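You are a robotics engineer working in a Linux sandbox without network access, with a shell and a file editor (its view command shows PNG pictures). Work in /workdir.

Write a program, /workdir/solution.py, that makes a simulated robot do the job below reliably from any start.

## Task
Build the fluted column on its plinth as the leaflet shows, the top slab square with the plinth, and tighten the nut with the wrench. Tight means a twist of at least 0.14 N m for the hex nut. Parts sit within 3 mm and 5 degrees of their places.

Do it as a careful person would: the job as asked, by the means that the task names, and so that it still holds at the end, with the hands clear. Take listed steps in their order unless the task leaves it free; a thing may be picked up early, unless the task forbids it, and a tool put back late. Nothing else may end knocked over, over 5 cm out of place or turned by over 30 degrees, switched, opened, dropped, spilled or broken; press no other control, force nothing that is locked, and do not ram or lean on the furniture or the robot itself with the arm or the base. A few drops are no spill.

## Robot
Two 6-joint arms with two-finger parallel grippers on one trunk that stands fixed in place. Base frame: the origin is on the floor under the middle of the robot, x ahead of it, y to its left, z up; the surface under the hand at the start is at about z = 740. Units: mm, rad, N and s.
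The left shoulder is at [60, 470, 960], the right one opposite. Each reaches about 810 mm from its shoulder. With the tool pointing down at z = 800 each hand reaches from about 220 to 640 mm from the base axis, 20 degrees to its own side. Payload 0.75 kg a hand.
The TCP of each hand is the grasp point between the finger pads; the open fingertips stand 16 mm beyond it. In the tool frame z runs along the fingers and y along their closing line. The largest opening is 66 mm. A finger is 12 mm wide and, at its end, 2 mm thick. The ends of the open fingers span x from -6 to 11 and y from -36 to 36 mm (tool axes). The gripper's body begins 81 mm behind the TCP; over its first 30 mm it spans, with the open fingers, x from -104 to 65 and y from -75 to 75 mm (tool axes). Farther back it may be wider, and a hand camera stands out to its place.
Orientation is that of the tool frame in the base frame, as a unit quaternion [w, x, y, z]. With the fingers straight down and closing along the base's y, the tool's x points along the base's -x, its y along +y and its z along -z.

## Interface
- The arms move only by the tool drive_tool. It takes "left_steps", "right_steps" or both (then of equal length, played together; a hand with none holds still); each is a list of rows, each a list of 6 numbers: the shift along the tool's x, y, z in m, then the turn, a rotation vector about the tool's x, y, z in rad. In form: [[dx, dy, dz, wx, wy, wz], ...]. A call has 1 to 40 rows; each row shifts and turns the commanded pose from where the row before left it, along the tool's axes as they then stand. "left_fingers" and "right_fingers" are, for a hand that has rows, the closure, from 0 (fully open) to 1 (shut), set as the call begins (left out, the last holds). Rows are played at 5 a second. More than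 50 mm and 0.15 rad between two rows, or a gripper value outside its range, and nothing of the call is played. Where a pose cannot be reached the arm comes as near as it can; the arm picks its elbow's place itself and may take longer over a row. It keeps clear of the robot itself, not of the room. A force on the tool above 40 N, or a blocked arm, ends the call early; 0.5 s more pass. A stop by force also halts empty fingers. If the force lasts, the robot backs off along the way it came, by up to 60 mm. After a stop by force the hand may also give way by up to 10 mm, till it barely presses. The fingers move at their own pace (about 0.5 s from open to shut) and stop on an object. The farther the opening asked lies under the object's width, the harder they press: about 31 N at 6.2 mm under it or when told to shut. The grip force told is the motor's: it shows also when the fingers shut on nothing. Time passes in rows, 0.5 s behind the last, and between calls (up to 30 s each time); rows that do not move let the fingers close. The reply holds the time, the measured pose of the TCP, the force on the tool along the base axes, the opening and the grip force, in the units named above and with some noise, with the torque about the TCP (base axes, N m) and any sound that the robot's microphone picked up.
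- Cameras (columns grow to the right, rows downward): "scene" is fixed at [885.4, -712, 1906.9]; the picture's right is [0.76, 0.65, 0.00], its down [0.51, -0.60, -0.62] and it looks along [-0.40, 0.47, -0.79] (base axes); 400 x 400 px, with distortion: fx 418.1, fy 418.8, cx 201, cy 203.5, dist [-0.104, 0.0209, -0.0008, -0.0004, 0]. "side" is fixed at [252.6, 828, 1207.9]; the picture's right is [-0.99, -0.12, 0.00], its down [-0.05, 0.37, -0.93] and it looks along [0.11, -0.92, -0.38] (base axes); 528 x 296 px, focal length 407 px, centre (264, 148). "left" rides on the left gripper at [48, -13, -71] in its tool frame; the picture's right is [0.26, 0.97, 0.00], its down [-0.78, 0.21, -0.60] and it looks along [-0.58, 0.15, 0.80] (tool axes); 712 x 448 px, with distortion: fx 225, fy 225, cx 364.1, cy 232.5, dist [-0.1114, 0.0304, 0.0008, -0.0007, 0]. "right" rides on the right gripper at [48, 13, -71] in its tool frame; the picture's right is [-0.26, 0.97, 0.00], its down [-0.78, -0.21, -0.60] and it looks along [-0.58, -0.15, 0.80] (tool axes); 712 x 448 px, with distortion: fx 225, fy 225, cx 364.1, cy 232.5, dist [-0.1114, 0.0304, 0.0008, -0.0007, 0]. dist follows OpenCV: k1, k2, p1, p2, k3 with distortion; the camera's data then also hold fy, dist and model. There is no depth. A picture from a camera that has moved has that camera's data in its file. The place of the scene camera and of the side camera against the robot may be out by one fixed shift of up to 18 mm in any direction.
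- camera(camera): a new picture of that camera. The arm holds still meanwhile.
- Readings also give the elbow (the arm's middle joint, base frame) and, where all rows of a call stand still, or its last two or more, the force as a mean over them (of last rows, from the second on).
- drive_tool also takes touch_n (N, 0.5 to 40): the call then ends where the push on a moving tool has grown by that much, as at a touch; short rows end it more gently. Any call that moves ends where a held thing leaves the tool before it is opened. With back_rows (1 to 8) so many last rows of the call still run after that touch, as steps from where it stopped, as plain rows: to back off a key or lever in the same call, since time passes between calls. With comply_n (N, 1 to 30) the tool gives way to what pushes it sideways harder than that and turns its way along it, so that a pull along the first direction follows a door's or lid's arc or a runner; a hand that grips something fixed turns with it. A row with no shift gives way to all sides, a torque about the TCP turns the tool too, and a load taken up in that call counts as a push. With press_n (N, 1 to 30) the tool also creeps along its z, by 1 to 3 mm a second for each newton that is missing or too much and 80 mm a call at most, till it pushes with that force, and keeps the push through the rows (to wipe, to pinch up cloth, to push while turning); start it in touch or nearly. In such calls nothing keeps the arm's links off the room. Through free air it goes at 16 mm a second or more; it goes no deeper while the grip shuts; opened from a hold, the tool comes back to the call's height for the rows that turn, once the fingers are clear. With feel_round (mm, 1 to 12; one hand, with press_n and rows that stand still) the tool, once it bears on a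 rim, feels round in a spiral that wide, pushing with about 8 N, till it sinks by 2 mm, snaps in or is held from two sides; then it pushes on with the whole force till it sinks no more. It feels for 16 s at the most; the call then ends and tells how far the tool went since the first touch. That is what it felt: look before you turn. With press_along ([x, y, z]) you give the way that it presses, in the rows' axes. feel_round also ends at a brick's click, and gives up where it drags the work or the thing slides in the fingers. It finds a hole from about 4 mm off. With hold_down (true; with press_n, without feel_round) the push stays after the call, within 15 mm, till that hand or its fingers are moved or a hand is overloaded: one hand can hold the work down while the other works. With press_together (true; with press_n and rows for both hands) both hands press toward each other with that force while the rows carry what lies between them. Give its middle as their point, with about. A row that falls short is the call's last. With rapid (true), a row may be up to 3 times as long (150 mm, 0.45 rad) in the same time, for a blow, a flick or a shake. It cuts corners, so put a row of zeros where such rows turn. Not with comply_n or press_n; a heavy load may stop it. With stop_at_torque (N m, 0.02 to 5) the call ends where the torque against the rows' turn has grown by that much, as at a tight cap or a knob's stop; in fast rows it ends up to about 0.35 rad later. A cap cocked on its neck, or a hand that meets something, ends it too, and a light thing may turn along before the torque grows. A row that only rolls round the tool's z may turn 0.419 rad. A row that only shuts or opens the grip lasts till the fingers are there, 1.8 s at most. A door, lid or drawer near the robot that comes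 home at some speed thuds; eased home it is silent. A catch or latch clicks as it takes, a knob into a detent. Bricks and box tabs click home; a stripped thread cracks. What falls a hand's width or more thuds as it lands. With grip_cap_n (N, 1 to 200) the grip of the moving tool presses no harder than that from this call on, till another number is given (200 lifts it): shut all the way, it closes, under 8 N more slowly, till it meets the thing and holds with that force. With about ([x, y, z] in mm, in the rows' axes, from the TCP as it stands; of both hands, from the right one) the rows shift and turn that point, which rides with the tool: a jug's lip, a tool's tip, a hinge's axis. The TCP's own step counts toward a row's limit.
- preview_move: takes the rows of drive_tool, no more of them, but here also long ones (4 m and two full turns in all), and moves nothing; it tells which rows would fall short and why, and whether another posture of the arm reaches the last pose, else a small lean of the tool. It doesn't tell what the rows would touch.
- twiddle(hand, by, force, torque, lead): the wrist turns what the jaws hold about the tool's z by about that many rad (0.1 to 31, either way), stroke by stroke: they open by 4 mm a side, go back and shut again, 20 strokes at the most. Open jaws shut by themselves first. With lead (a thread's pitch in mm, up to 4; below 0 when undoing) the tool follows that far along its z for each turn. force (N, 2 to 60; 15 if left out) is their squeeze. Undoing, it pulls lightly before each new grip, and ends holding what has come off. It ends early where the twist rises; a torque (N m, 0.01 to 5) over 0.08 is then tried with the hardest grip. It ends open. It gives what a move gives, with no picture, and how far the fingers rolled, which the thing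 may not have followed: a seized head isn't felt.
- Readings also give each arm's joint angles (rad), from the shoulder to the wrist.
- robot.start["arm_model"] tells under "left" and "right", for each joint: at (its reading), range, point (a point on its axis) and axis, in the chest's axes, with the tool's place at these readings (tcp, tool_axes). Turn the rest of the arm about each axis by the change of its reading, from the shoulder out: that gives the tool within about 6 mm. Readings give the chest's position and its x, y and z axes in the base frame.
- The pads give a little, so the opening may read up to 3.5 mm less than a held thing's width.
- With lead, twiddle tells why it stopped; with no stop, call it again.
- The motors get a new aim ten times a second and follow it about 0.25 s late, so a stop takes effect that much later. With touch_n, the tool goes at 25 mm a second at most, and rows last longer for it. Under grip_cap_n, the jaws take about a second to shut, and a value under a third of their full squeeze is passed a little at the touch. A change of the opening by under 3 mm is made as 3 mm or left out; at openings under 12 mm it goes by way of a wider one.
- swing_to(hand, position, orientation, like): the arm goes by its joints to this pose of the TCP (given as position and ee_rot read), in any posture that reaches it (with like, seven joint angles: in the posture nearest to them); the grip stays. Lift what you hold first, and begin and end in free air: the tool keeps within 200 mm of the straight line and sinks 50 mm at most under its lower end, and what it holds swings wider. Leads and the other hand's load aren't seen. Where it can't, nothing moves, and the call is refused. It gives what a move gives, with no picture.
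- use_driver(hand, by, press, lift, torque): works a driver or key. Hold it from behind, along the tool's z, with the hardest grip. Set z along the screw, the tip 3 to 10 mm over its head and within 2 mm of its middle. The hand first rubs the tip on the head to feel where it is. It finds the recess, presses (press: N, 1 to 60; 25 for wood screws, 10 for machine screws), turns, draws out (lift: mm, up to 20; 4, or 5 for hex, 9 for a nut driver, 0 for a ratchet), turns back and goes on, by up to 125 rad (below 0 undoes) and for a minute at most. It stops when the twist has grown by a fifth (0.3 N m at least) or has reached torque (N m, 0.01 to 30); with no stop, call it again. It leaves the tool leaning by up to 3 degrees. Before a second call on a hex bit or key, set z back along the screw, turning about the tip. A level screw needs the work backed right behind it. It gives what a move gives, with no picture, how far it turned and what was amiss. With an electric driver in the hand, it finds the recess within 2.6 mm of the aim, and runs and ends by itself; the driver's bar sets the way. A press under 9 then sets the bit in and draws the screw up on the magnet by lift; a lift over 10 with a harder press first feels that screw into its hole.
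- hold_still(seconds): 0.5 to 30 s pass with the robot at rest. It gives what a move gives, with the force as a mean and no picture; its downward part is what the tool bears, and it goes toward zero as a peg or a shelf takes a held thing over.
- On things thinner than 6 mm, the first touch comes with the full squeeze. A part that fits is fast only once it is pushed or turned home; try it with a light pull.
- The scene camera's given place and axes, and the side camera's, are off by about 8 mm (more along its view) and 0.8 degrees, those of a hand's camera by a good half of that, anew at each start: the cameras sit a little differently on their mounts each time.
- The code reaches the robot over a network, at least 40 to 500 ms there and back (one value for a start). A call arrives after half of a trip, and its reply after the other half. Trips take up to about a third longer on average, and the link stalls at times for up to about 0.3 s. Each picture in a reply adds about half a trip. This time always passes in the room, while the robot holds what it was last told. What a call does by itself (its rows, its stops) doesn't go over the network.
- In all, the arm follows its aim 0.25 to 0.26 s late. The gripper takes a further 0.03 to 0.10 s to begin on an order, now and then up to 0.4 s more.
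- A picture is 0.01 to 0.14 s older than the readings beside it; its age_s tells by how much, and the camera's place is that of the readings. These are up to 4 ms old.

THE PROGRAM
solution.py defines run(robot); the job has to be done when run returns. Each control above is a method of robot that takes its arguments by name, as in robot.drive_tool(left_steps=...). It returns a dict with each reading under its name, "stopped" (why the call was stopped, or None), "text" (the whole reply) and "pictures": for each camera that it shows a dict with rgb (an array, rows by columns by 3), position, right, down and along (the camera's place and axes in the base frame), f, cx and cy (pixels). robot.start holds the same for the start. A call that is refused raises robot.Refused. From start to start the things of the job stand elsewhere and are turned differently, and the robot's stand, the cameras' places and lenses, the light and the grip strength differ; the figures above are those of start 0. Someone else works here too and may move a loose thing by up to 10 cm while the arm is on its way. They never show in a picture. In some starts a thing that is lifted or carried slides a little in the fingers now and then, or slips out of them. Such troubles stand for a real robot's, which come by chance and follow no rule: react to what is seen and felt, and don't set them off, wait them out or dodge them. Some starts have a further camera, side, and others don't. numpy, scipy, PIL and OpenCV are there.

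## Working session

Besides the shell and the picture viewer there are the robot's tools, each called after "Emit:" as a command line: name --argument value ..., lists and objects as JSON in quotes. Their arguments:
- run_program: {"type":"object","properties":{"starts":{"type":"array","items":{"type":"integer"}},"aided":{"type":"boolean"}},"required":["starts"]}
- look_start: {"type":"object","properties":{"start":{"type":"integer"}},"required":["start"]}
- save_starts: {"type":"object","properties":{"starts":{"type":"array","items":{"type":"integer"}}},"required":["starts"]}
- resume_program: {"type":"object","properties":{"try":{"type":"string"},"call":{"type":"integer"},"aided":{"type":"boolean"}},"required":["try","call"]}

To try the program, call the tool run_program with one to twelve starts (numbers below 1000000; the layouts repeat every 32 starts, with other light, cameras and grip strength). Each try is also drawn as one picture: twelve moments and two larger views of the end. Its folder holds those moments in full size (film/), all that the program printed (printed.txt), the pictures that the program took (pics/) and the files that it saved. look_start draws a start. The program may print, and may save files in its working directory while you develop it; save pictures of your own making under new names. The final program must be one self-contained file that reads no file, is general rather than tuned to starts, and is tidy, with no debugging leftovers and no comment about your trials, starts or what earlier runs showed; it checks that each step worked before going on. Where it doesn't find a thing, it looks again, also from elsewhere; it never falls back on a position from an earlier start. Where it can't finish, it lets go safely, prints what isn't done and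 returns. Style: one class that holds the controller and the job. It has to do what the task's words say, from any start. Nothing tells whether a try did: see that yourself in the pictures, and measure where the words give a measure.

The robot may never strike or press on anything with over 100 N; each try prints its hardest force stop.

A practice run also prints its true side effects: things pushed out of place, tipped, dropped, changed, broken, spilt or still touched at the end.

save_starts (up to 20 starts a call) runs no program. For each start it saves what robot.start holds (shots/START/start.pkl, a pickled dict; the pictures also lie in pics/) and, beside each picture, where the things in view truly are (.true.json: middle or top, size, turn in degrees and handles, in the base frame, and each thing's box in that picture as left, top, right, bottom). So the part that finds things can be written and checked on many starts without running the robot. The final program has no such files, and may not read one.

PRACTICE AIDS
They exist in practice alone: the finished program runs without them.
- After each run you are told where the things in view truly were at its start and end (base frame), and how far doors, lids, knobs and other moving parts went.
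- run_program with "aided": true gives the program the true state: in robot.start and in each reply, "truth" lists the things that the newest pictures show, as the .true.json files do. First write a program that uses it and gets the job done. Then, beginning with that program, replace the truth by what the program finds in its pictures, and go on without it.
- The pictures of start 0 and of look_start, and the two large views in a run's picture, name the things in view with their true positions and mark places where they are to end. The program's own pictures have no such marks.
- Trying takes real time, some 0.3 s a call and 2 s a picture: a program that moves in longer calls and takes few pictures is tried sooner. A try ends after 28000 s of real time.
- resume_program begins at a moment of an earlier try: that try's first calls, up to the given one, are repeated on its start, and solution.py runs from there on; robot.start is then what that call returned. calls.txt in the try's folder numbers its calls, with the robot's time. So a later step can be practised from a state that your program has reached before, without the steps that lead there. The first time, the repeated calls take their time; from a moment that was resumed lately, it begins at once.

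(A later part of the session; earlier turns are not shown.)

```bash
cd /workdir && cat src/70_job.py
```

```text
    # ------------------------------------------------------------ the steps of the job

    def on_plinth(self, z):
        return self.plinth.pose @ shift(z=z)

    def off_axis(self, pose):
        return np.linalg.norm((pose[:3, 3] - self.plinth.pose[:3, 3])[:2])

    def seat(self, hand, seat, allowed):
        """Lets the load go; it counts as fitted if it is seen within so many mm (across, up) and degrees (tilt, turn)."""
        part = self.held[hand]
        off = self.let_go(hand, seat)
        if (np.abs([np.hypot(*off[:2]), off[2], *np.degrees([np.hypot(*off[3:5]), off[5]])]) < allowed).all():
            part.fitted, part.pose = seat, seat @ rot_z(off[5])

    def fit_base_ring(self):
        part = self.loose(BASE_RING)[0]
        heights = (32, 32, 7, 3) if self.off_axis(part.pose) < 25 else (205, 32, 110, 7, 3)
        carry = self.bring(part, [([seat @ shift(z=z) for z in heights], 0)
                                  for seat in alike(BASE_RING, self.on_plinth(PLINTH_TOP))])
        seat = carry.way[-1] @ shift(z=-3)
        self.guide(carry.hand, [seat @ shift(z=8)], [0.5, 0.5, 1.0, 0.7, 0.7, 5])
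        drop = max(STEP_TOP - PLINTH_TOP + 0.3 - self.fingertip_level(carry.hand), 1)
        self.guide(carry.hand, [seat @ shift(z=drop)], [0.6, 0.6, 1.2, 1.5, 1.5, 5], speed=2, tries=3, touching=True)
        self.seat(carry.hand, seat, [2.2, 1.7, 1.6, 180])

    def fingertip_level(self, hand):
        """The height of the fingertips' lower corner in the load's own axes."""
        return apply(inv(self.held[hand].in_hand), TIP + [[TIP_HALF, 0, 0], [-TIP_HALF, 0, 0]])[:, 2].min()

    def slot(self, k):
        return self.plinth.pose @ rot_z(k * np.pi / 4) @ shift(SLOT_RADIUS, 0, STEP_TOP)

    def fit_stave(self):
        """Stands the next stave in a slot: of all pairings of staves with slots, a pair that is easy now."""
        for part in self.loose():
            if part.kind is not STAVE and self.setbacks < 2 and self.hemmed_in_later(part):
                self.bring(part, [])
        staves = self.loose(STAVE)
        slots = [slot for slot in map(self.slot, range(8))
                 if all(gap(part.fitted, slot)[0] > 8 for part in self.parts if part.fitted is not None)]
        astray = [part for part in staves if self.off_axis(part.pose) < 65]
        if astray:
            staves, slots = astray[:1], [min(slots, key=lambda slot: gap(slot, astray[0].pose)[0])]
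        ways = [[([slot @ shift(22, 0, 34)] * 2 + [slot @ shift(-0.8, 0, 22), slot @ shift(-0.7, 0, drop)], extra)
                 for drop, extra in ((3, 0), (10, 1))] for slot in slots]
        puts = [self.puts(staves[0], way, ignoring=staves) for way in ways]
        ideal = np.array([carry_costs(self.takes(part, ignoring=staves), puts) for part in staves])
        puts = [self.puts(Part(STAVE, None), way) for way in ways]
        present = np.array([carry_costs(self.takes(part), puts) for part in staves])
        urgent = np.array([self.hemmed_in_later(part) for part in staves])[:, None]
        i, j = min(zip(*linear_sum_assignment(ideal + 0.3 * present)), key=lambda pair: (present - 0.5 * ideal - 12 * urgent)[pair])
        carry = self.bring(staves[i], ways[j])
        hand, way = carry.hand, carry.way
        self.guide(hand, [way[2] @ shift(6)], [2, 1.0, 1.5, 0.6, 0.8, 2], tries=3)
        self.guide(hand, [way[2]], [0.7, 0.7, 1.4, 0.4, 0.5, 1.2], speed=3, tries=6, touching=True)
        self.guide(hand, [way[3]], [1.5, 0.8, 1.8, 0.5, 0.6, 1.5], speed=3, tries=4, touching=True)
        self.seat(hand, slots[j], [2.8, 3.0, 1.3, 4])

    def fit_top_ring(self, kind):
        """Slips a ring over the tenons like a lid, the side away from the fingers first, and lets it slide home."""
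        part = self.loose(kind)[0]
        seat_height = COLLAR_TOP + sum(below.height for below in LEAFLET_ORDER[LEAFLET_ORDER.index(NECK_RING):LEAFLET_ORDER.index(kind)])
        steep = min(deg(12), np.arcsin((TENON_TOP - seat_height - 2) / kind.outer))
        hooking = [shift(-3, 0, z) @ rot_y(-steep) for z in (32, 4 + kind.outer * np.sin(steep), 2)]
        tops = alike(kind, self.on_plinth(TENON_TOP) @ rot_z(DRAG))[::max(kind.turns // 8, 1)]
        carry = self.bring(part, [([top @ step for step in hooking + [shift(z=1.5)]], 0) for top in tops])
        hand, top = carry.hand, carry.way[-1] @ shift(z=-1.5)
        depth = min(self.fingertip_level(hand) - 0.3, 4)
        closing = [shift(-1.5, 0, 0) @ rot_y(-steep), shift(0.6, 0, -2.2) @ rot_y(-0.55 * steep),
                   shift(0.6, 0, -2 - depth) @ rot_y(-deg(3))]
        self.guide(hand, [top @ shift(z=5) @ hooking[2]], [1.0, 0.5, 1.2, 0.7, 1, 2], speed=3)
        self.guide(hand, [top @ hooking[2]], [1.0, 0.4, 1.2, 0.7, 1, 2], speed=2, tries=4, touching=True)
        self.guide(hand, [top @ step for step in closing], [1.2, 1.2, 0.9, 1.5, 1.5, 3], speed=1.2, tries=2, touching=True)
        self.seat(hand, top @ shift(z=seat_height - TENON_TOP), [3.5, 4, 3, 3.5 if kind is SLAB else 180])

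    def thread_on(self, hand, top, depth):
        """Lowers the load's hole over the rod's tip by so much; top is its pose on the tip."""
        for attempt in range(5):
            aside = shift(*self.rng.normal(0, 0.4 * min(attempt, 2), 2))
            self.guide(hand, [top @ aside @ shift(z=2.5)], [0.4, 0.4, 0.9, 0.8, 0.8, 2], speed=4)
            self.guide(hand, [top @ aside @ shift(z=-depth)], [1, 1, 1, 1, 1, 2], speed=1.5, tries=0, touching=True)
            self.gauge(hand)
            if (inv(top) @ self.load_pose(hand))[2, 3] < -depth / 2:
                return
            self.guide(hand, [top @ shift(z=6)], [2, 2, 2, 2, 2, 3], speed=3, tries=0)
            self.gauge(hand)
        raise Trouble(f"the {self.held[hand].kind.name} does not go onto the rod")

    def fit_strap(self):
        part, seats = self.loose(STRAP)[0], alike(STRAP, self.on_plinth(SLAB_TOP) @ rot_z(np.pi / 2 + DRAG))
        heights = (26, 26, 8, 1) if self.off_axis(part.pose) < 8 else (32, 23, 8, 1)
        carry = self.bring(part, [([seat @ shift(z=z) for z in heights], 0) for seat in seats])
        seat = carry.way[-1] @ shift(z=-1)
        self.thread_on(carry.hand, seat @ shift(z=ROD_TOP - SLAB_TOP), 5.5)
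        self.guide(carry.hand, [seat @ shift(z=1.5)], [1.5, 1.5, 1.2, 1.5, 1.5, 0.8], speed=2.5, tries=4, touching=True)
        self.seat(carry.hand, seat, [3.5, 6, 4, 3])

    def start_nut(self):
        """Sets the nut on the rod's thread and gives it its first turn."""
        part, tops = self.loose(NUT)[0], [self.on_plinth(ROD_TOP) @ rot_z(yaw) for yaw in deg(np.arange(0, 360, 15))]
        ways = [([top @ shift(z=20), top @ shift(z=7)] + [top @ shift(z=-4) @ rot_z(-a) for a in deg(np.arange(0, sweep + 1, 30))], extra)
                for top in tops for sweep, extra in ((120, 0), (60, 1.5))]
        carry = self.bring(part, ways)
        hand, sweep = carry.hand, deg(30) * (len(carry.way) - 3)
        self.thread_on(hand, carry.way[2] @ shift(z=4), 4.7)
        seat = carry.way[2] @ shift(z=-0.7)
        with suppress(Trouble):
            self.swivel(hand, self.local @ seat, inv(part.in_hand), 0, -sweep, PITCH * sweep / (2 * np.pi))
        self.seat(hand, seat @ rot_z(-sweep), [2.5, 3.0, 8, 180])

    def nut_on_rod(self):
        return next(part for part in self.column() if part.kind is NUT)

    def spot_nut(self, nut, view):
        """Finds the nut's height and turn on the rod; returns how far (rad) it is turned from where it was thought."""
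        self.local = self.sight(view)
        view.move(inv(self.local))
        fit = best_fit(NUT.mesh, [nut.pose @ rot_z(a) for a in deg([0, 20, -20])], [view], [0.7, 0.7, 1.5, 0.03, 0.03, 0.2],
                       self.blockers([nut]))
        if fit.score < 0.3:
            raise Trouble("the nut is not to be seen on the rod")
        off = wrap(heading(inv(nut.pose) @ fit.pose), np.pi / 3)
        nut.pose = self.on_plinth(fit.pose[2, 3] - self.plinth.pose[2, 3]) @ rot_z(heading(inv(self.plinth.pose) @ nut.pose) + off)
        nut.fitted = nut.pose
        return off

    def plan_strokes(self, nut):
        """The hand and grasp, the nut's pose at the start of a stroke, and the widest sweep that is easy."""
        solids, best = self.standing([nut], sunk=4), None
        for sweep, hand, pose in itertools.product(deg([180, 120, 60]), SIDE, alike(NUT, nut.pose)):
            station = Station(hand, NUT, [pose @ rot_z(-a) for a in np.linspace(sweep + 0.05, -0.15, 9)], solids, 8, self.whim(NUT))
            for k in np.argsort(station.bound):
                rest = NUT.grasps[k].cost + 10 / sweep
                if station.bound[k] + rest < (best.cost if best else np.inf) and np.isfinite(station.cost(k)):
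                    best = Record(cost=station.bound[k] + rest, hand=hand, grasp=NUT.grasps[k], start=pose, sweep=sweep)
        if not best:
            raise Trouble("no hand can turn the nut")
        return best

    def spin(self, hand, axis, hold, start, stop):
        """Grips the nut lightly, turns it from one angle toward the other and lets go; returns the angle reached."""
        T = axis @ rot_z(start) @ hold
        self.slide(hand, T, speed=3, rest=1, learn=False)
        self.settle(hand, T, shift(*TIP), [1.5, 1.2, 1.1, 2, 2, 3], tries=2, learn=False)
        self.fingers(hand, 0, rest=2, grip_cap_n=LIGHT_GRIP)
        try:
            self.swivel(hand, axis, hold, start, stop, PITCH * (start - stop) / (2 * np.pi))
        except Trouble:
            stop = (start + stop) / 2 + heading(rot_z(-(start + stop) / 2) @ inv(axis) @ self.tool(hand) @ inv(hold))
        self.fingers(hand, NUT_CLEAR, grip_cap_n=200)
        return stop

    def run_nut_down(self):
        """Spins the nut down to the strap.  The last strokes are odd twelfths of a turn, so its flats show if it stays behind."""
        nut = self.nut_on_rod()
        plan, twelfth = self.plan_strokes(nut), deg(30)
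        hand, tool = plan.hand, plan.grasp.tool
        nut.pose = plan.start
        self.park(OTHER[hand])
        self.fingers(hand, NUT_CLEAR)
        self.travel(hand, inverse(hand, nut.pose @ shift(z=16) @ tool))
        self.slide(hand, nut.pose @ shift(z=4) @ tool, rest=2)
        self.spot_nut(nut, self.picture(hand))
        heights, stalls = [], 0
        while stalls < 2:
            heights.append(nut.pose[2, 3] - self.plinth.pose[2, 3] - STRAP_TOP)
            left = np.median(heights[-3:])
            if len(heights) > 100 or (len(heights) > 16 and left > 1.5 and np.median(heights[-16:-13]) - left < 0.8):
                raise Trouble("the nut does not run down")
            level = shift(z=nut.pose[2, 3] - plan.start[2, 3]) @ plan.start
            start = wrap(heading(inv(level) @ nut.pose) + twelfth / 2, 2 * twelfth) - twelfth / 2
            count = max(round((start + plan.sweep) / twelfth - 0.3), 1)
            if left < 0.6 + plan.sweep / 4:
                count = 3 if count >= 3 and not stalls else 1
            stop = self.spin(hand, self.local @ level, shift(z=-np.clip(left - 1.2, -0.4, 2)) @ tool, start, start - count * twelfth)
            level = level @ shift(z=PITCH * (stop - start) / (2 * np.pi))
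            anew = wrap(stop + twelfth / 2, 2 * twelfth) - twelfth / 2
            self.swivel(hand, self.local @ level @ shift(z=2.5), tool, stop, anew, -1.0, deg(7.8), rest=2)
            self.trail[hand] = [shift(z=25) @ self.tool(hand)]
            nut.pose = level @ rot_z(anew)
            behind = self.spot_nut(nut, self.picture(hand))
            stalls = stalls + 1 if abs(behind) > deg(11) and left < 1.5 else 0
        self.withdraw(hand)
        self.snug, self.turned = True, 0.0

    def twist_felt(self, hand):
        """The clockwise twist (N m) on the load, from the last joint's torque and from how far that joint trails."""
        axis, trailing = self.tool(hand)[:3, 2], SIDE[hand] * (self.read_joints(hand) - self.command[hand])[5]
        return ((ROLL_STIFFNESS * trailing - axis @ self.reply[hand + "_wrist_torque"]) / 2 - ROLL_FRICTION) / abs(axis[2])

    def pull_spanner(self, hand, axis, start, stop):
        """Turns the spanner in small steps from one angle toward the other, until the nut is tight; returns the angle reached."""
        tool, twists, step = inv(self.held[hand].in_hand), [0.0], deg(5)
        while start - step > stop - 0.01 and not self.tight:
            self.swivel(hand, self.local @ axis, tool, start, start - step, step=step / 2.5, rest=2)
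            start -= step
            if self.off_axis(self.load_pose(hand)) < 4.0 or self.twist_felt(hand) > 0.1:
                self.turned += step
            twists.append(self.twist_felt(hand))
            self.tight = min(twists[-2:]) > (TIGHT if self.turned > TIGHT_TURN else 1.7 * TIGHT)
        return start

    def tighten(self):
        """Sets the spanner on the nut's flats and turns it, stroke by stroke, until the twist is felt."""
        nut, part, beside, flats = self.nut_on_rod(), self.loose(SPANNER)[0], shift(-22, 0, 6), deg(31.5)
        jaws = [(nut.pose @ shift(z=1.0) @ rot_z(flats + k * deg(15)), k % 4 / 4) for k in range(24)]
        carry = self.bring(part, [([jaw @ shift(z=20) @ beside, jaw @ beside]
                                   + [jaw @ rot_z(-a) @ shift(x) for a in np.linspace(0, sweep, 4) for x in (-20, 0)], lost + narrow)
                                  for jaw, lost in jaws for sweep, narrow in ((deg(105), 0), (deg(75), 1.5))])
        hand, first = carry.hand, carry.way[3]
        last, angle = heading(inv(first) @ carry.way[-1]), 0.0
        for stroke in range(8):
            start = -((heading(inv(nut.pose) @ first) - flats + 0.01) % deg(60)) + 0.01
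            if abs(start - angle) > 0.02:
                self.swivel(hand, self.local @ first, beside @ inv(part.in_hand), angle, start, rest=2)
                self.gauge(hand)
            self.guide(hand, [first @ rot_z(start) @ shift(-16)], [1.5, 0.5, 0.7, 1, 0.7, 0.8], speed=2.5, tries=7)
            self.guide(hand, [first @ rot_z(start)], [1.2, 1.2, 1.2, 1, 1, 1], speed=2, tries=1, touching=True)
            try:
                self.pull_spanner(hand, first, start, last)
            finally:
                angle = heading(inv(first) @ self.load_pose(hand)) + deg(4.7)
                jaw, tool = self.local @ first @ rot_z(angle), inv(part.in_hand)
                nut.pose = nut.fitted = first @ rot_z(angle - deg(30)) @ shift(z=-1.0)
                self.withdraw(hand, jaw @ tool, jaw @ shift(-20) @ tool, jaw @ beside @ tool, speed=3)
            if self.tight:
                self.withdraw(hand, shift(z=20) @ self.tool(hand))
                return self.unload(hand)
        raise Trouble("the nut does not come tight")
```

```bash
cd /workdir && cat src/20_plan.py src/40_find.py
```

```text
# ---------------------------------------------------------------- room for the arms

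def solid(pose, half, rounding=0.0, wall=None):
    """An obstacle: a box with rounded upright edges; with wall, only a shell that thick about its sides."""
    return Record(pose=pose, half=np.array(half, float), rounding=rounding, wall=wall)


def moved(solids, pose):
    return [solid(pose @ s.pose, s.half, s.rounding, s.wall) for s in solids]


def distance_to(thing, points):
    local = np.abs((points - thing.pose[:3, 3]) @ thing.pose[:3, :3])
    dx, dy = local[..., 0] - thing.half[0] + thing.rounding, local[..., 1] - thing.half[1] + thing.rounding
    side = np.hypot(np.maximum(dx, 0), np.maximum(dy, 0)) + np.minimum(np.maximum(dx, dy), 0) - thing.rounding
    if thing.wall is not None:
        side = np.abs(side + thing.wall / 2) - thing.wall / 2
    dz = local[..., 2] - thing.half[2]
    return np.hypot(np.maximum(side, 0), np.maximum(dz, 0)) + np.minimum(np.maximum(side, dz), 0)


def clearances(points, radii, solids, far):
    """How far each ball is from the nearest solid, far at most."""
    flat, radii = points.reshape(-1, 3), np.broadcast_to(radii, points.shape[:-1]).ravel()
    least, x, y, z = np.full(len(flat), float(far)), *flat.T.copy()
    reach = radii + far
    for thing in solids:
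        middle, half = thing.pose[:3, 3], np.abs(thing.pose[:3, :3]) @ thing.half
        near = np.nonzero((z - reach < middle[2] + half[2]) & (np.abs(x - middle[0]) < half[0] + reach)
                          & (np.abs(y - middle[1]) < half[1] + reach))[0]
        if len(near):
            least[near] = np.minimum(least[near], distance_to(thing, flat[near]) - radii[near])
    return least.reshape(points.shape[:-1])


def batch_frames(hand, Q):
    """Elbow, wrist and tool axes for many sets of joint angles."""
    s = SIDE[hand]
    upper = STAND[hand][:3, :3] @ turns(2, -s * Q[:, 0]) @ turns(1, Q[:, 1])
    elbow = STAND[hand][:3, 3] + upper @ [ELBOW_OFFSET, 0, UPPER_ARM]
    fore = upper @ turns(1, Q[:, 2])
    wrist = elbow + FOREARM * fore[:, :, 2]
    return elbow, wrist, fore @ turns(2, -s * Q[:, 3]) @ turns(1, Q[:, 4]) @ turns(2, -s * Q[:, 5])


ARM_SHARES = np.array([0.0, 0.2, 0.35, 0.5, 0.62, 0.74, 0.87, 1.0])
ARM_RADII = np.array([45.0, 35, 35, 38, 42, 42, 42, 42])


def body_points(hand, Q, balls):
    """Centres (one set for each row of Q) and radii of the balls on the tool and along the forearm."""
    elbow, wrist, R = batch_frames(hand, np.atleast_2d(Q))
    tool = wrist[:, None] + (balls[:, :3] + [0, 0, HAND]) @ R.transpose(0, 2, 1)
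    arm = elbow[:, None] + (wrist - elbow)[:, None] * ARM_SHARES[:, None]
    return np.concatenate([tool, arm], 1), np.r_[balls[:, 3], ARM_RADII]


def arm_solids(hand, q, width):
    """An arm at these joint angles, as an obstacle for the other."""
    _, upper, elbow, _, _, tool = arm_frames(hand, q)
    return ([solid(upper @ shift(20, 0, 150), (60, 45, 190), 20), solid(elbow @ shift(z=150), (45, 45, 195), 30)]
            + moved([solid(shift(z=-150), (40, 45, 50), 25), solid(shift(z=-92), (30, 78, 20)),
                     solid(shift(-20, 0, -108), (88, 26, 42)), solid(shift(z=-50), (28, width / 2 + 27, 25)),
                     solid(shift(2, 0, -5), (15, width / 2 + 14, 21))], tool))


class Room:
    """What one arm, with its load, has to keep clear of."""

    def __init__(self, hand, balls, solids):
        self.hand, self.balls = hand, balls
        self.solids = solids + [solid(shift(*SHOULDER[hand] - [0, 0, 60]), (75, 75, 110), 75)]

    def clearance(self, Q, far=45.0):
        """The least distance to anything, at most far, for each set of joint angles."""
        return clearances(*body_points(self.hand, Q, self.balls), self.solids, far).min(1)

    def path(self, start, goal, rng, margin):
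        """Waypoints from start to goal; the margin kept dwindles to what the ends have. None if none is found."""
        ends = np.array([start, goal])
        end_points, end_room = body_points(self.hand, ends, self.balls)[0], self.clearance(ends) - 1.0

        def is_free(a, b):
            Q = np.linspace(a, b, int(np.abs(b - a) @ JOINT_LEVERS / 14) + 2)
            for part in (Q[2::4], Q[0::4], Q[1::2]):
                if len(part):
                    points, radii = body_points(self.hand, part, self.balls)
                    gone = np.linalg.norm(points[:, None] - end_points, axis=3)
                    wanted = np.minimum((end_room[:, None] + 0.2 * np.maximum(gone - 12, 0)).min(1), margin)
                    if (clearances(points, radii, self.solids, margin + 1) < wanted).any():
                        return False
            return (Q[:, 2] - Q[:, 1] < max(MOST_FOLDED, (ends[:, 2] - ends[:, 1]).max() + 0.01)).all()

        if is_free(start, goal):
            return [start, goal]
        trees = [[(start, None)], [(goal, None)]]
        low = np.maximum(ends.min(0) - [0.4, 0.9, 0.7, 0.7, 0.7, 0.5], JOINT_LOW + 0.1)
        high = np.minimum(ends.max(0) + [0.4, 0.2, 0.5, 0.7, 0.7, 0.5], JOINT_HIGH - 0.1)
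        low[2], low[4] = max(low[2], 0.45), max(low[4], 0.3)

        def grow(tree, target, stride):
            parent = int(np.argmin(np.abs(np.array([q for q, _ in tree]) - target) @ JOINT_LEVERS))
            q = tree[parent][0]
            step = q + (target - q) * min(1.0, stride / (np.abs(target - q) @ JOINT_LEVERS + 1e-6))
            if not is_free(q, step):
                return False
            tree.append((step, parent))
            return True

        for tree in trees:
            for lift in [0, -0.15, 0.1, 0, 0, 0], [0, -0.4, 0.2, 0, 0, 0], [0, -0.4, 0.55, 0, 0, 0]:
                grow(tree, np.clip(tree[0][0] + lift, low, high), 1e6)
        for attempt in range(500):
            tree, other = trees[attempt % 2], trees[1 - attempt % 2]
            if ((attempt < 2 or grow(tree, rng.uniform(low, high), rng.choice([60, 200, 600])))
                    and grow(other, tree[-1][0], 1e6)):
                halves = []
                for branch in trees:
                    node, half = len(branch) - 1, []
                    while node is not None:
                        half.append(branch[node][0])
                        node = branch[node][1]
                    halves.append(half)
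                return shorten(halves[0][::-1] + halves[1][1:], is_free, rng)
        return None


def shorten(path, is_free, rng):
    for attempt in range(16):
        k = 0
        while attempt % 5 == 0 and k < len(path) - 2:
            if is_free(path[k], path[k + 2]):
                del path[k + 1]
            else:
                k += 1
        if len(path) == 2:
            break
        k, share = rng.integers(1, len(path) - 1), rng.uniform(0.2, 0.8)
        corner = path[k] + (path[k - 1] * share + path[k + 1] * (1 - share) - path[k]) * rng.uniform(0.1, 0.6, 6)
        if is_free(path[k - 1], corner) and is_free(corner, path[k + 1]):
            path[k] = corner
    return path


BACK_OFF = 42.0


class Station:
    """One hand taking a part from a place, or bringing it there along a way; rates each grasp of the part."""

    def __init__(self, hand, kind, way, solids, play, extra=0.0):
        self.hand, self.kind, self.way, self.solids, self.play = hand, kind, way, solids, play
        tools = np.array(way) @ np.array([hold.tool for hold in kind.grasps])[:, None]
        self.Q = inverse(hand, np.concatenate([tools] + [tools[:, -1:] @ shift(z=-BACK_OFF * k / 3) for k in (1, 2, 3)], 1))
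        spare = ease_along(self.Q)
        stretch = 0.2 / np.sin(np.maximum(np.nan_to_num(self.Q[:, len(way) - 1, 2]) - 0.196, 0.1) / 2)
        self.bound = np.where(spare > 0.01, 0.25 / (np.abs(spare) + 0.03) + stretch, np.inf) + extra
        self.costs = {}

    def cost(self, k):
        if k not in self.costs:
            balls = hand_balls(self.hand, self.kind.grasps[k].width + 2 * self.play)
            balls[:, 3] += np.minimum(0.04 * (TIP[2] - balls[:, 2]), 6)
            room = Room(self.hand, balls, self.solids).clearance(self.Q[k], 12).min()
            self.costs[k] = self.bound[k] + 4 / (room + 0.5) if room > 0.3 else np.inf
        return self.costs[k]


def best_carry(takes, puts, patience=400):
    """The cheapest way to carry a part from one of these stations to one of those, in one grasp; None if none."""
    pairs = [(take, put) for take in takes for put in puts if take.hand == put.hand]
    if not pairs:
        return None
    own = np.array([hold.cost for hold in takes[0].kind.grasps])
    bounds = np.array([take.bound + put.bound + own for take, put in pairs])
    best = None
    for index in np.argsort(bounds, axis=None):
        pair, k = divmod(index, len(own))
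        if bounds[pair, k] + 0.7 >= (best.cost if best else np.inf) or patience < 0:
            break
        take, put = pairs[pair]
        patience -= (k not in take.costs) + (k not in put.costs)
        if take.cost(k) < np.inf and take.cost(k) + put.cost(k) + own[k] < (best.cost if best else np.inf):
            best = Record(cost=take.cost(k) + put.cost(k) + own[k], hand=take.hand, grasp=take.kind.grasps[k],
                          play=take.play, start=take.way[-1], way=put.way, staged=False)
    return best


def carry_costs(takes, choices):
    """The cost of the best carry to each of several lists of stations; a fixed high one where it takes two grasps."""
    carries = [best_carry(takes, puts, 60) for puts in choices]
    return [min(carry.cost, 12.0) if carry else 12.0 for carry in carries]


def cheapest(stations, count):
    """For each hand and grasp, the least cost among these stations."""
    costs = {hand: np.full(count, np.inf) for hand in SIDE}
    for station in stations:
        for k in np.nonzero(station.bound + 0.3 < costs[station.hand])[0]:
            costs[station.hand][k] = min(costs[station.hand][k], station.cost(k))
    return costs


# ---------------------------------------------------------------- finding things on the table

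CELL, CORNER, CELLS = 2.5, np.array([150.0, -750.0]), (320, 600)
# Colours, against the table's: how much redder and how much yellower, and by how much each may differ.
BARE, WOOD, RED_WOOD, DARK_WOOD = (0, 0, 0.09, 0.05), (0.44, -0.03, 0.17, 0.06), (0.62, -0.12, 0.17, 0.06), (0.36, -0.12, 0.17, 0.06)
STEEL, BRASS, COVERED = (0.16, -0.155, 0.11, 0.06), (0.4, 0.25, 0.25, 0.17), None
# For each kind its colour and the steps (degrees) in which it is turned in the search.
LOOKS = {PLINTH.name: (WOOD, 10), LEAFLET.name: (COVERED, 2), RACK.name: (COVERED, 5), BOARD.name: (COVERED, 5),
         BASE_RING.name: (RED_WOOD, 90), FLARED_RING.name: (RED_WOOD, 90), NECK_RING.name: (DARK_WOOD, 90), SLAB.name: (WOOD, 10),
         SPANNER.name: (STEEL, 4), STRAP.name: (STEEL, 8), NUT.name: (BRASS, 90), STAVE.name: (WOOD, 5)}
# The order in which lying things are searched for, and the heights over the table at which they may lie.
SEARCH = [([BASE_RING, FLARED_RING, NECK_RING, SLAB], (0, 20)), ([SPANNER], (RAIL_TOP, 0)), ([STRAP], (0, 15)), ([STAVE], (0, 18)),
          ([NUT], (BOARD_TOP, PEG_TOP))]


def place_of(cells):
    return CORNER + CELL * (np.asarray(cells) + 0.5)


def ground(z, every):
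    """Points at this height over the middles of the cells, taken so many at a time each way."""
    return np.dstack([place_of((np.moveaxis(np.indices(np.array(CELLS) // every), 0, -1) + 0.5) * every - 0.5),
                      np.full(np.array(CELLS) // every, z)])


WITHIN_REACH = np.min([np.linalg.norm(ground(0, 1)[..., :2] - SHOULDER[hand][:2], axis=2) for hand in SIDE], 0) < 790


def peaks(image, least, count, apart=25.0):
    """The cells of the highest peaks, so far apart at least."""
    image, cells, reach = image.copy(), [], int(apart / CELL)
    while len(cells) < count and image.max() > least:
        cells.append(np.unravel_index(image.argmax(), image.shape))
        cv2.circle(image, (int(cells[-1][1]), int(cells[-1][0])), reach, 0, -1)
    return cells


def stencil(mesh, pose):
    """A filter for the mesh's shape from above, against a narrow band round it."""
    points = apply(pose, mesh.points)[:, :2] / CELL
    half = int(np.abs(points).max()) + 5
    mask = np.zeros((2 * half + 1,) * 2, np.uint8)
    for corners in np.round((points[mesh.triangles][..., ::-1] + half) * 16).astype(np.int32):
        cv2.fillConvexPoly(mask, corners, 1, cv2.LINE_8, 4)
    band = cv2.dilate(mask, np.ones((7, 7), np.uint8)) - mask
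    return (mask / mask.sum() - 0.85 * band / band.sum()).astype(np.float32)


def outside(things):
    """1 for the cells that lie under none of these things, else 0."""
    mask = np.ones(CELLS, np.float32)
    for thing in things:
        corners = (apply(thing.pose, thing.kind.mesh.points)[:, :2] - CORNER) / CELL
        outline = cv2.convexHull(corners[:, ::-1].astype(np.int32))
        cv2.polylines(cv2.fillConvexPoly(mask, outline, 0), [outline], True, 0, 11 if thing.kind is LEAFLET else 1)
    return mask


def nearest_views(views, point, count):
    """The pictures that show a point from closest."""
    return sorted((view for view in views if view.shows(view.project(point), 10)),
                  key=lambda view: np.linalg.norm(view.eye - point))[:count]


class Survey:
    """What a set of pictures from above tells about the table."""

    def __init__(self, views):
        self.views, self.tint, self.layers = views, {}, {}
        for hand in SIDE:
            seen = [(view, view.project(ground(TABLE, 8)[5:-8, 12:-12])) for view in views if view.hand == hand]
            colours = np.vstack([sample(view.tones, pixels[view.shows(pixels)]) for view, pixels in seen] + [np.zeros((1, 3))])[:, 1:]
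            some = colours[::len(colours) // 200 + 1]
            near = np.linalg.norm(some[:, None] - colours, axis=2) < 0.05
            self.tint[hand] = colours[near[near.sum(1).argmax()]].mean(0).astype(np.float32)
        bare = cv2.morphologyEx((self.layer(TABLE, BARE) > 0.4).astype(np.uint8), cv2.MORPH_OPEN, np.ones((15, 15), np.uint8))
        if not bare.any():
            raise Trouble("the table is not to be seen")
        table = cv2.fillConvexPoly(np.zeros(CELLS, np.uint8), cv2.convexHull(cv2.findNonZero(bare)), 1)
        self.inland = CELL * (ndimage.distance_transform_edt(np.pad(table, 1))[1:-1, 1:-1] - ndimage.distance_transform_edt(1 - table))

    def forget_pictures(self):
        self.views, self.layers = [], {}

    def margin(self, points):
        """How far inside the table's edge these points lie."""
        return ndimage.map_coordinates(self.inland, ((np.atleast_2d(points)[:, :2] - CORNER) / CELL - 0.5).T, order=1, cval=-99)

    def match(self, view, tones, colour):
        """How well (0 to 1) these tones of a picture match a colour."""
        red, yellow = np.moveaxis(tones[..., 1:] - self.tint[view.hand], -1, 0)
        return 1 / (1 + (((red - colour[0]) / colour[2]) ** 2 + ((yellow - 0.4 * red - colour[1]) / colour[3]) ** 2) ** 3)

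    def likeness(self, kind, pose, views):
        """The share of a thing at this pose that has its kind's colour in these pictures."""
        corners = apply(pose, kind.mesh.points)[kind.mesh.triangles]
        normals = np.cross(corners[:, 1] - corners[:, 0], corners[:, 2] - corners[:, 0])
        matched, total = 0.0, 1e-9
        for view in views:
            pixels = view.project(corners.mean(1))
            areas = np.abs((normals * unit(corners[:, 0] - view.eye)).sum(1)) * view.shows(pixels)
            matched += areas @ self.match(view, sample(view.tones, pixels), LOOKS[kind.name][0])
            total += areas.sum()
        return matched / total

    def layer(self, z, colour):
        """For each cell, the share of the pictures that show this colour at this height over it."""
        if colour is COVERED:
            return np.clip(1 - self.layer(z, BARE) / 0.12, 0, 1)
        if (round(z), colour) not in self.layers:
            points, total = ground(z, 4), np.zeros(CELLS + (2,), np.float32)
            for view in self.views:
                where = np.dstack([view.project(points), 1 / (1 + ((points - view.eye) ** 2).sum(2) / 350 ** 2)])
                where = cv2.resize(where.astype(np.float32), CELLS[::-1])
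                image = np.dstack([view.clear * self.match(view, view.tones, colour), view.clear]).astype(np.float32)
                total += cv2.remap(image, where[..., 0], where[..., 1], cv2.INTER_LINEAR) * where[..., 2:]
            self.layers[round(z), colour] = total[..., 0] / (total[..., 1] + 0.3)
        return self.layers[round(z), colour]

    def shapes(self, kind, level, count, known=(), least=0.08):
        """Poses, clear of the known things, at which a kind's shape from above stands out in its colour, lying on this level."""
        colour, step = LOOKS[kind.name]
        rest = levelled(kind.mesh, rot_y(-np.pi / 2) if kind is STAVE else np.eye(4), level)
        rest = shift(*-apply(rest, kind.mesh.middle)[:2]) @ rest
        z = level if colour is COVERED else level + 0.8 * (12 if kind is STAVE else kind.height)
        layer = self.layer(z, colour) * outside(known) * (self.inland > (0 if colour in (COVERED, STEEL) else -40))
        if colour is not COVERED:
            layer = layer * WITHIN_REACH * (self.layer(z, BARE) < 0.3)
        best, yaws = np.zeros(CELLS, np.float32), np.zeros(CELLS)
        for yaw in deg(np.arange(0, 360 / max(kind.turns, 2), step)):
            fit = cv2.filter2D(layer.astype(np.float32), -1, stencil(kind.mesh, rot_z(yaw) @ rest), borderType=cv2.BORDER_CONSTANT)
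            yaws[fit > best], best = yaw, np.maximum(best, fit)
        return [shift(*place_of(cell)) @ rot_z(yaws[cell]) @ rest
                for cell in peaks(best, max(least, 0.5 * best.max()), count, max(14, kind.mesh.radius / 3))]

    def posts(self, level, known):
        """Poses of upright staves wherever something of wood stands on this level, clear of the known things."""
        wood = np.array([self.layer(level + z, WOOD) for z in (55, 85, 115, 145)])
        wood = cv2.GaussianBlur(((wood.mean(0) + wood.min(0)) / 2) ** 2, (0, 0), 1.8) * outside(known) * (self.inland > -10)
        wood *= wood == ndimage.maximum_filter(wood, 7)
        return [shift(*place_of(cell), level) for cell in peaks(wood, 0.4, 12, 14)]
```

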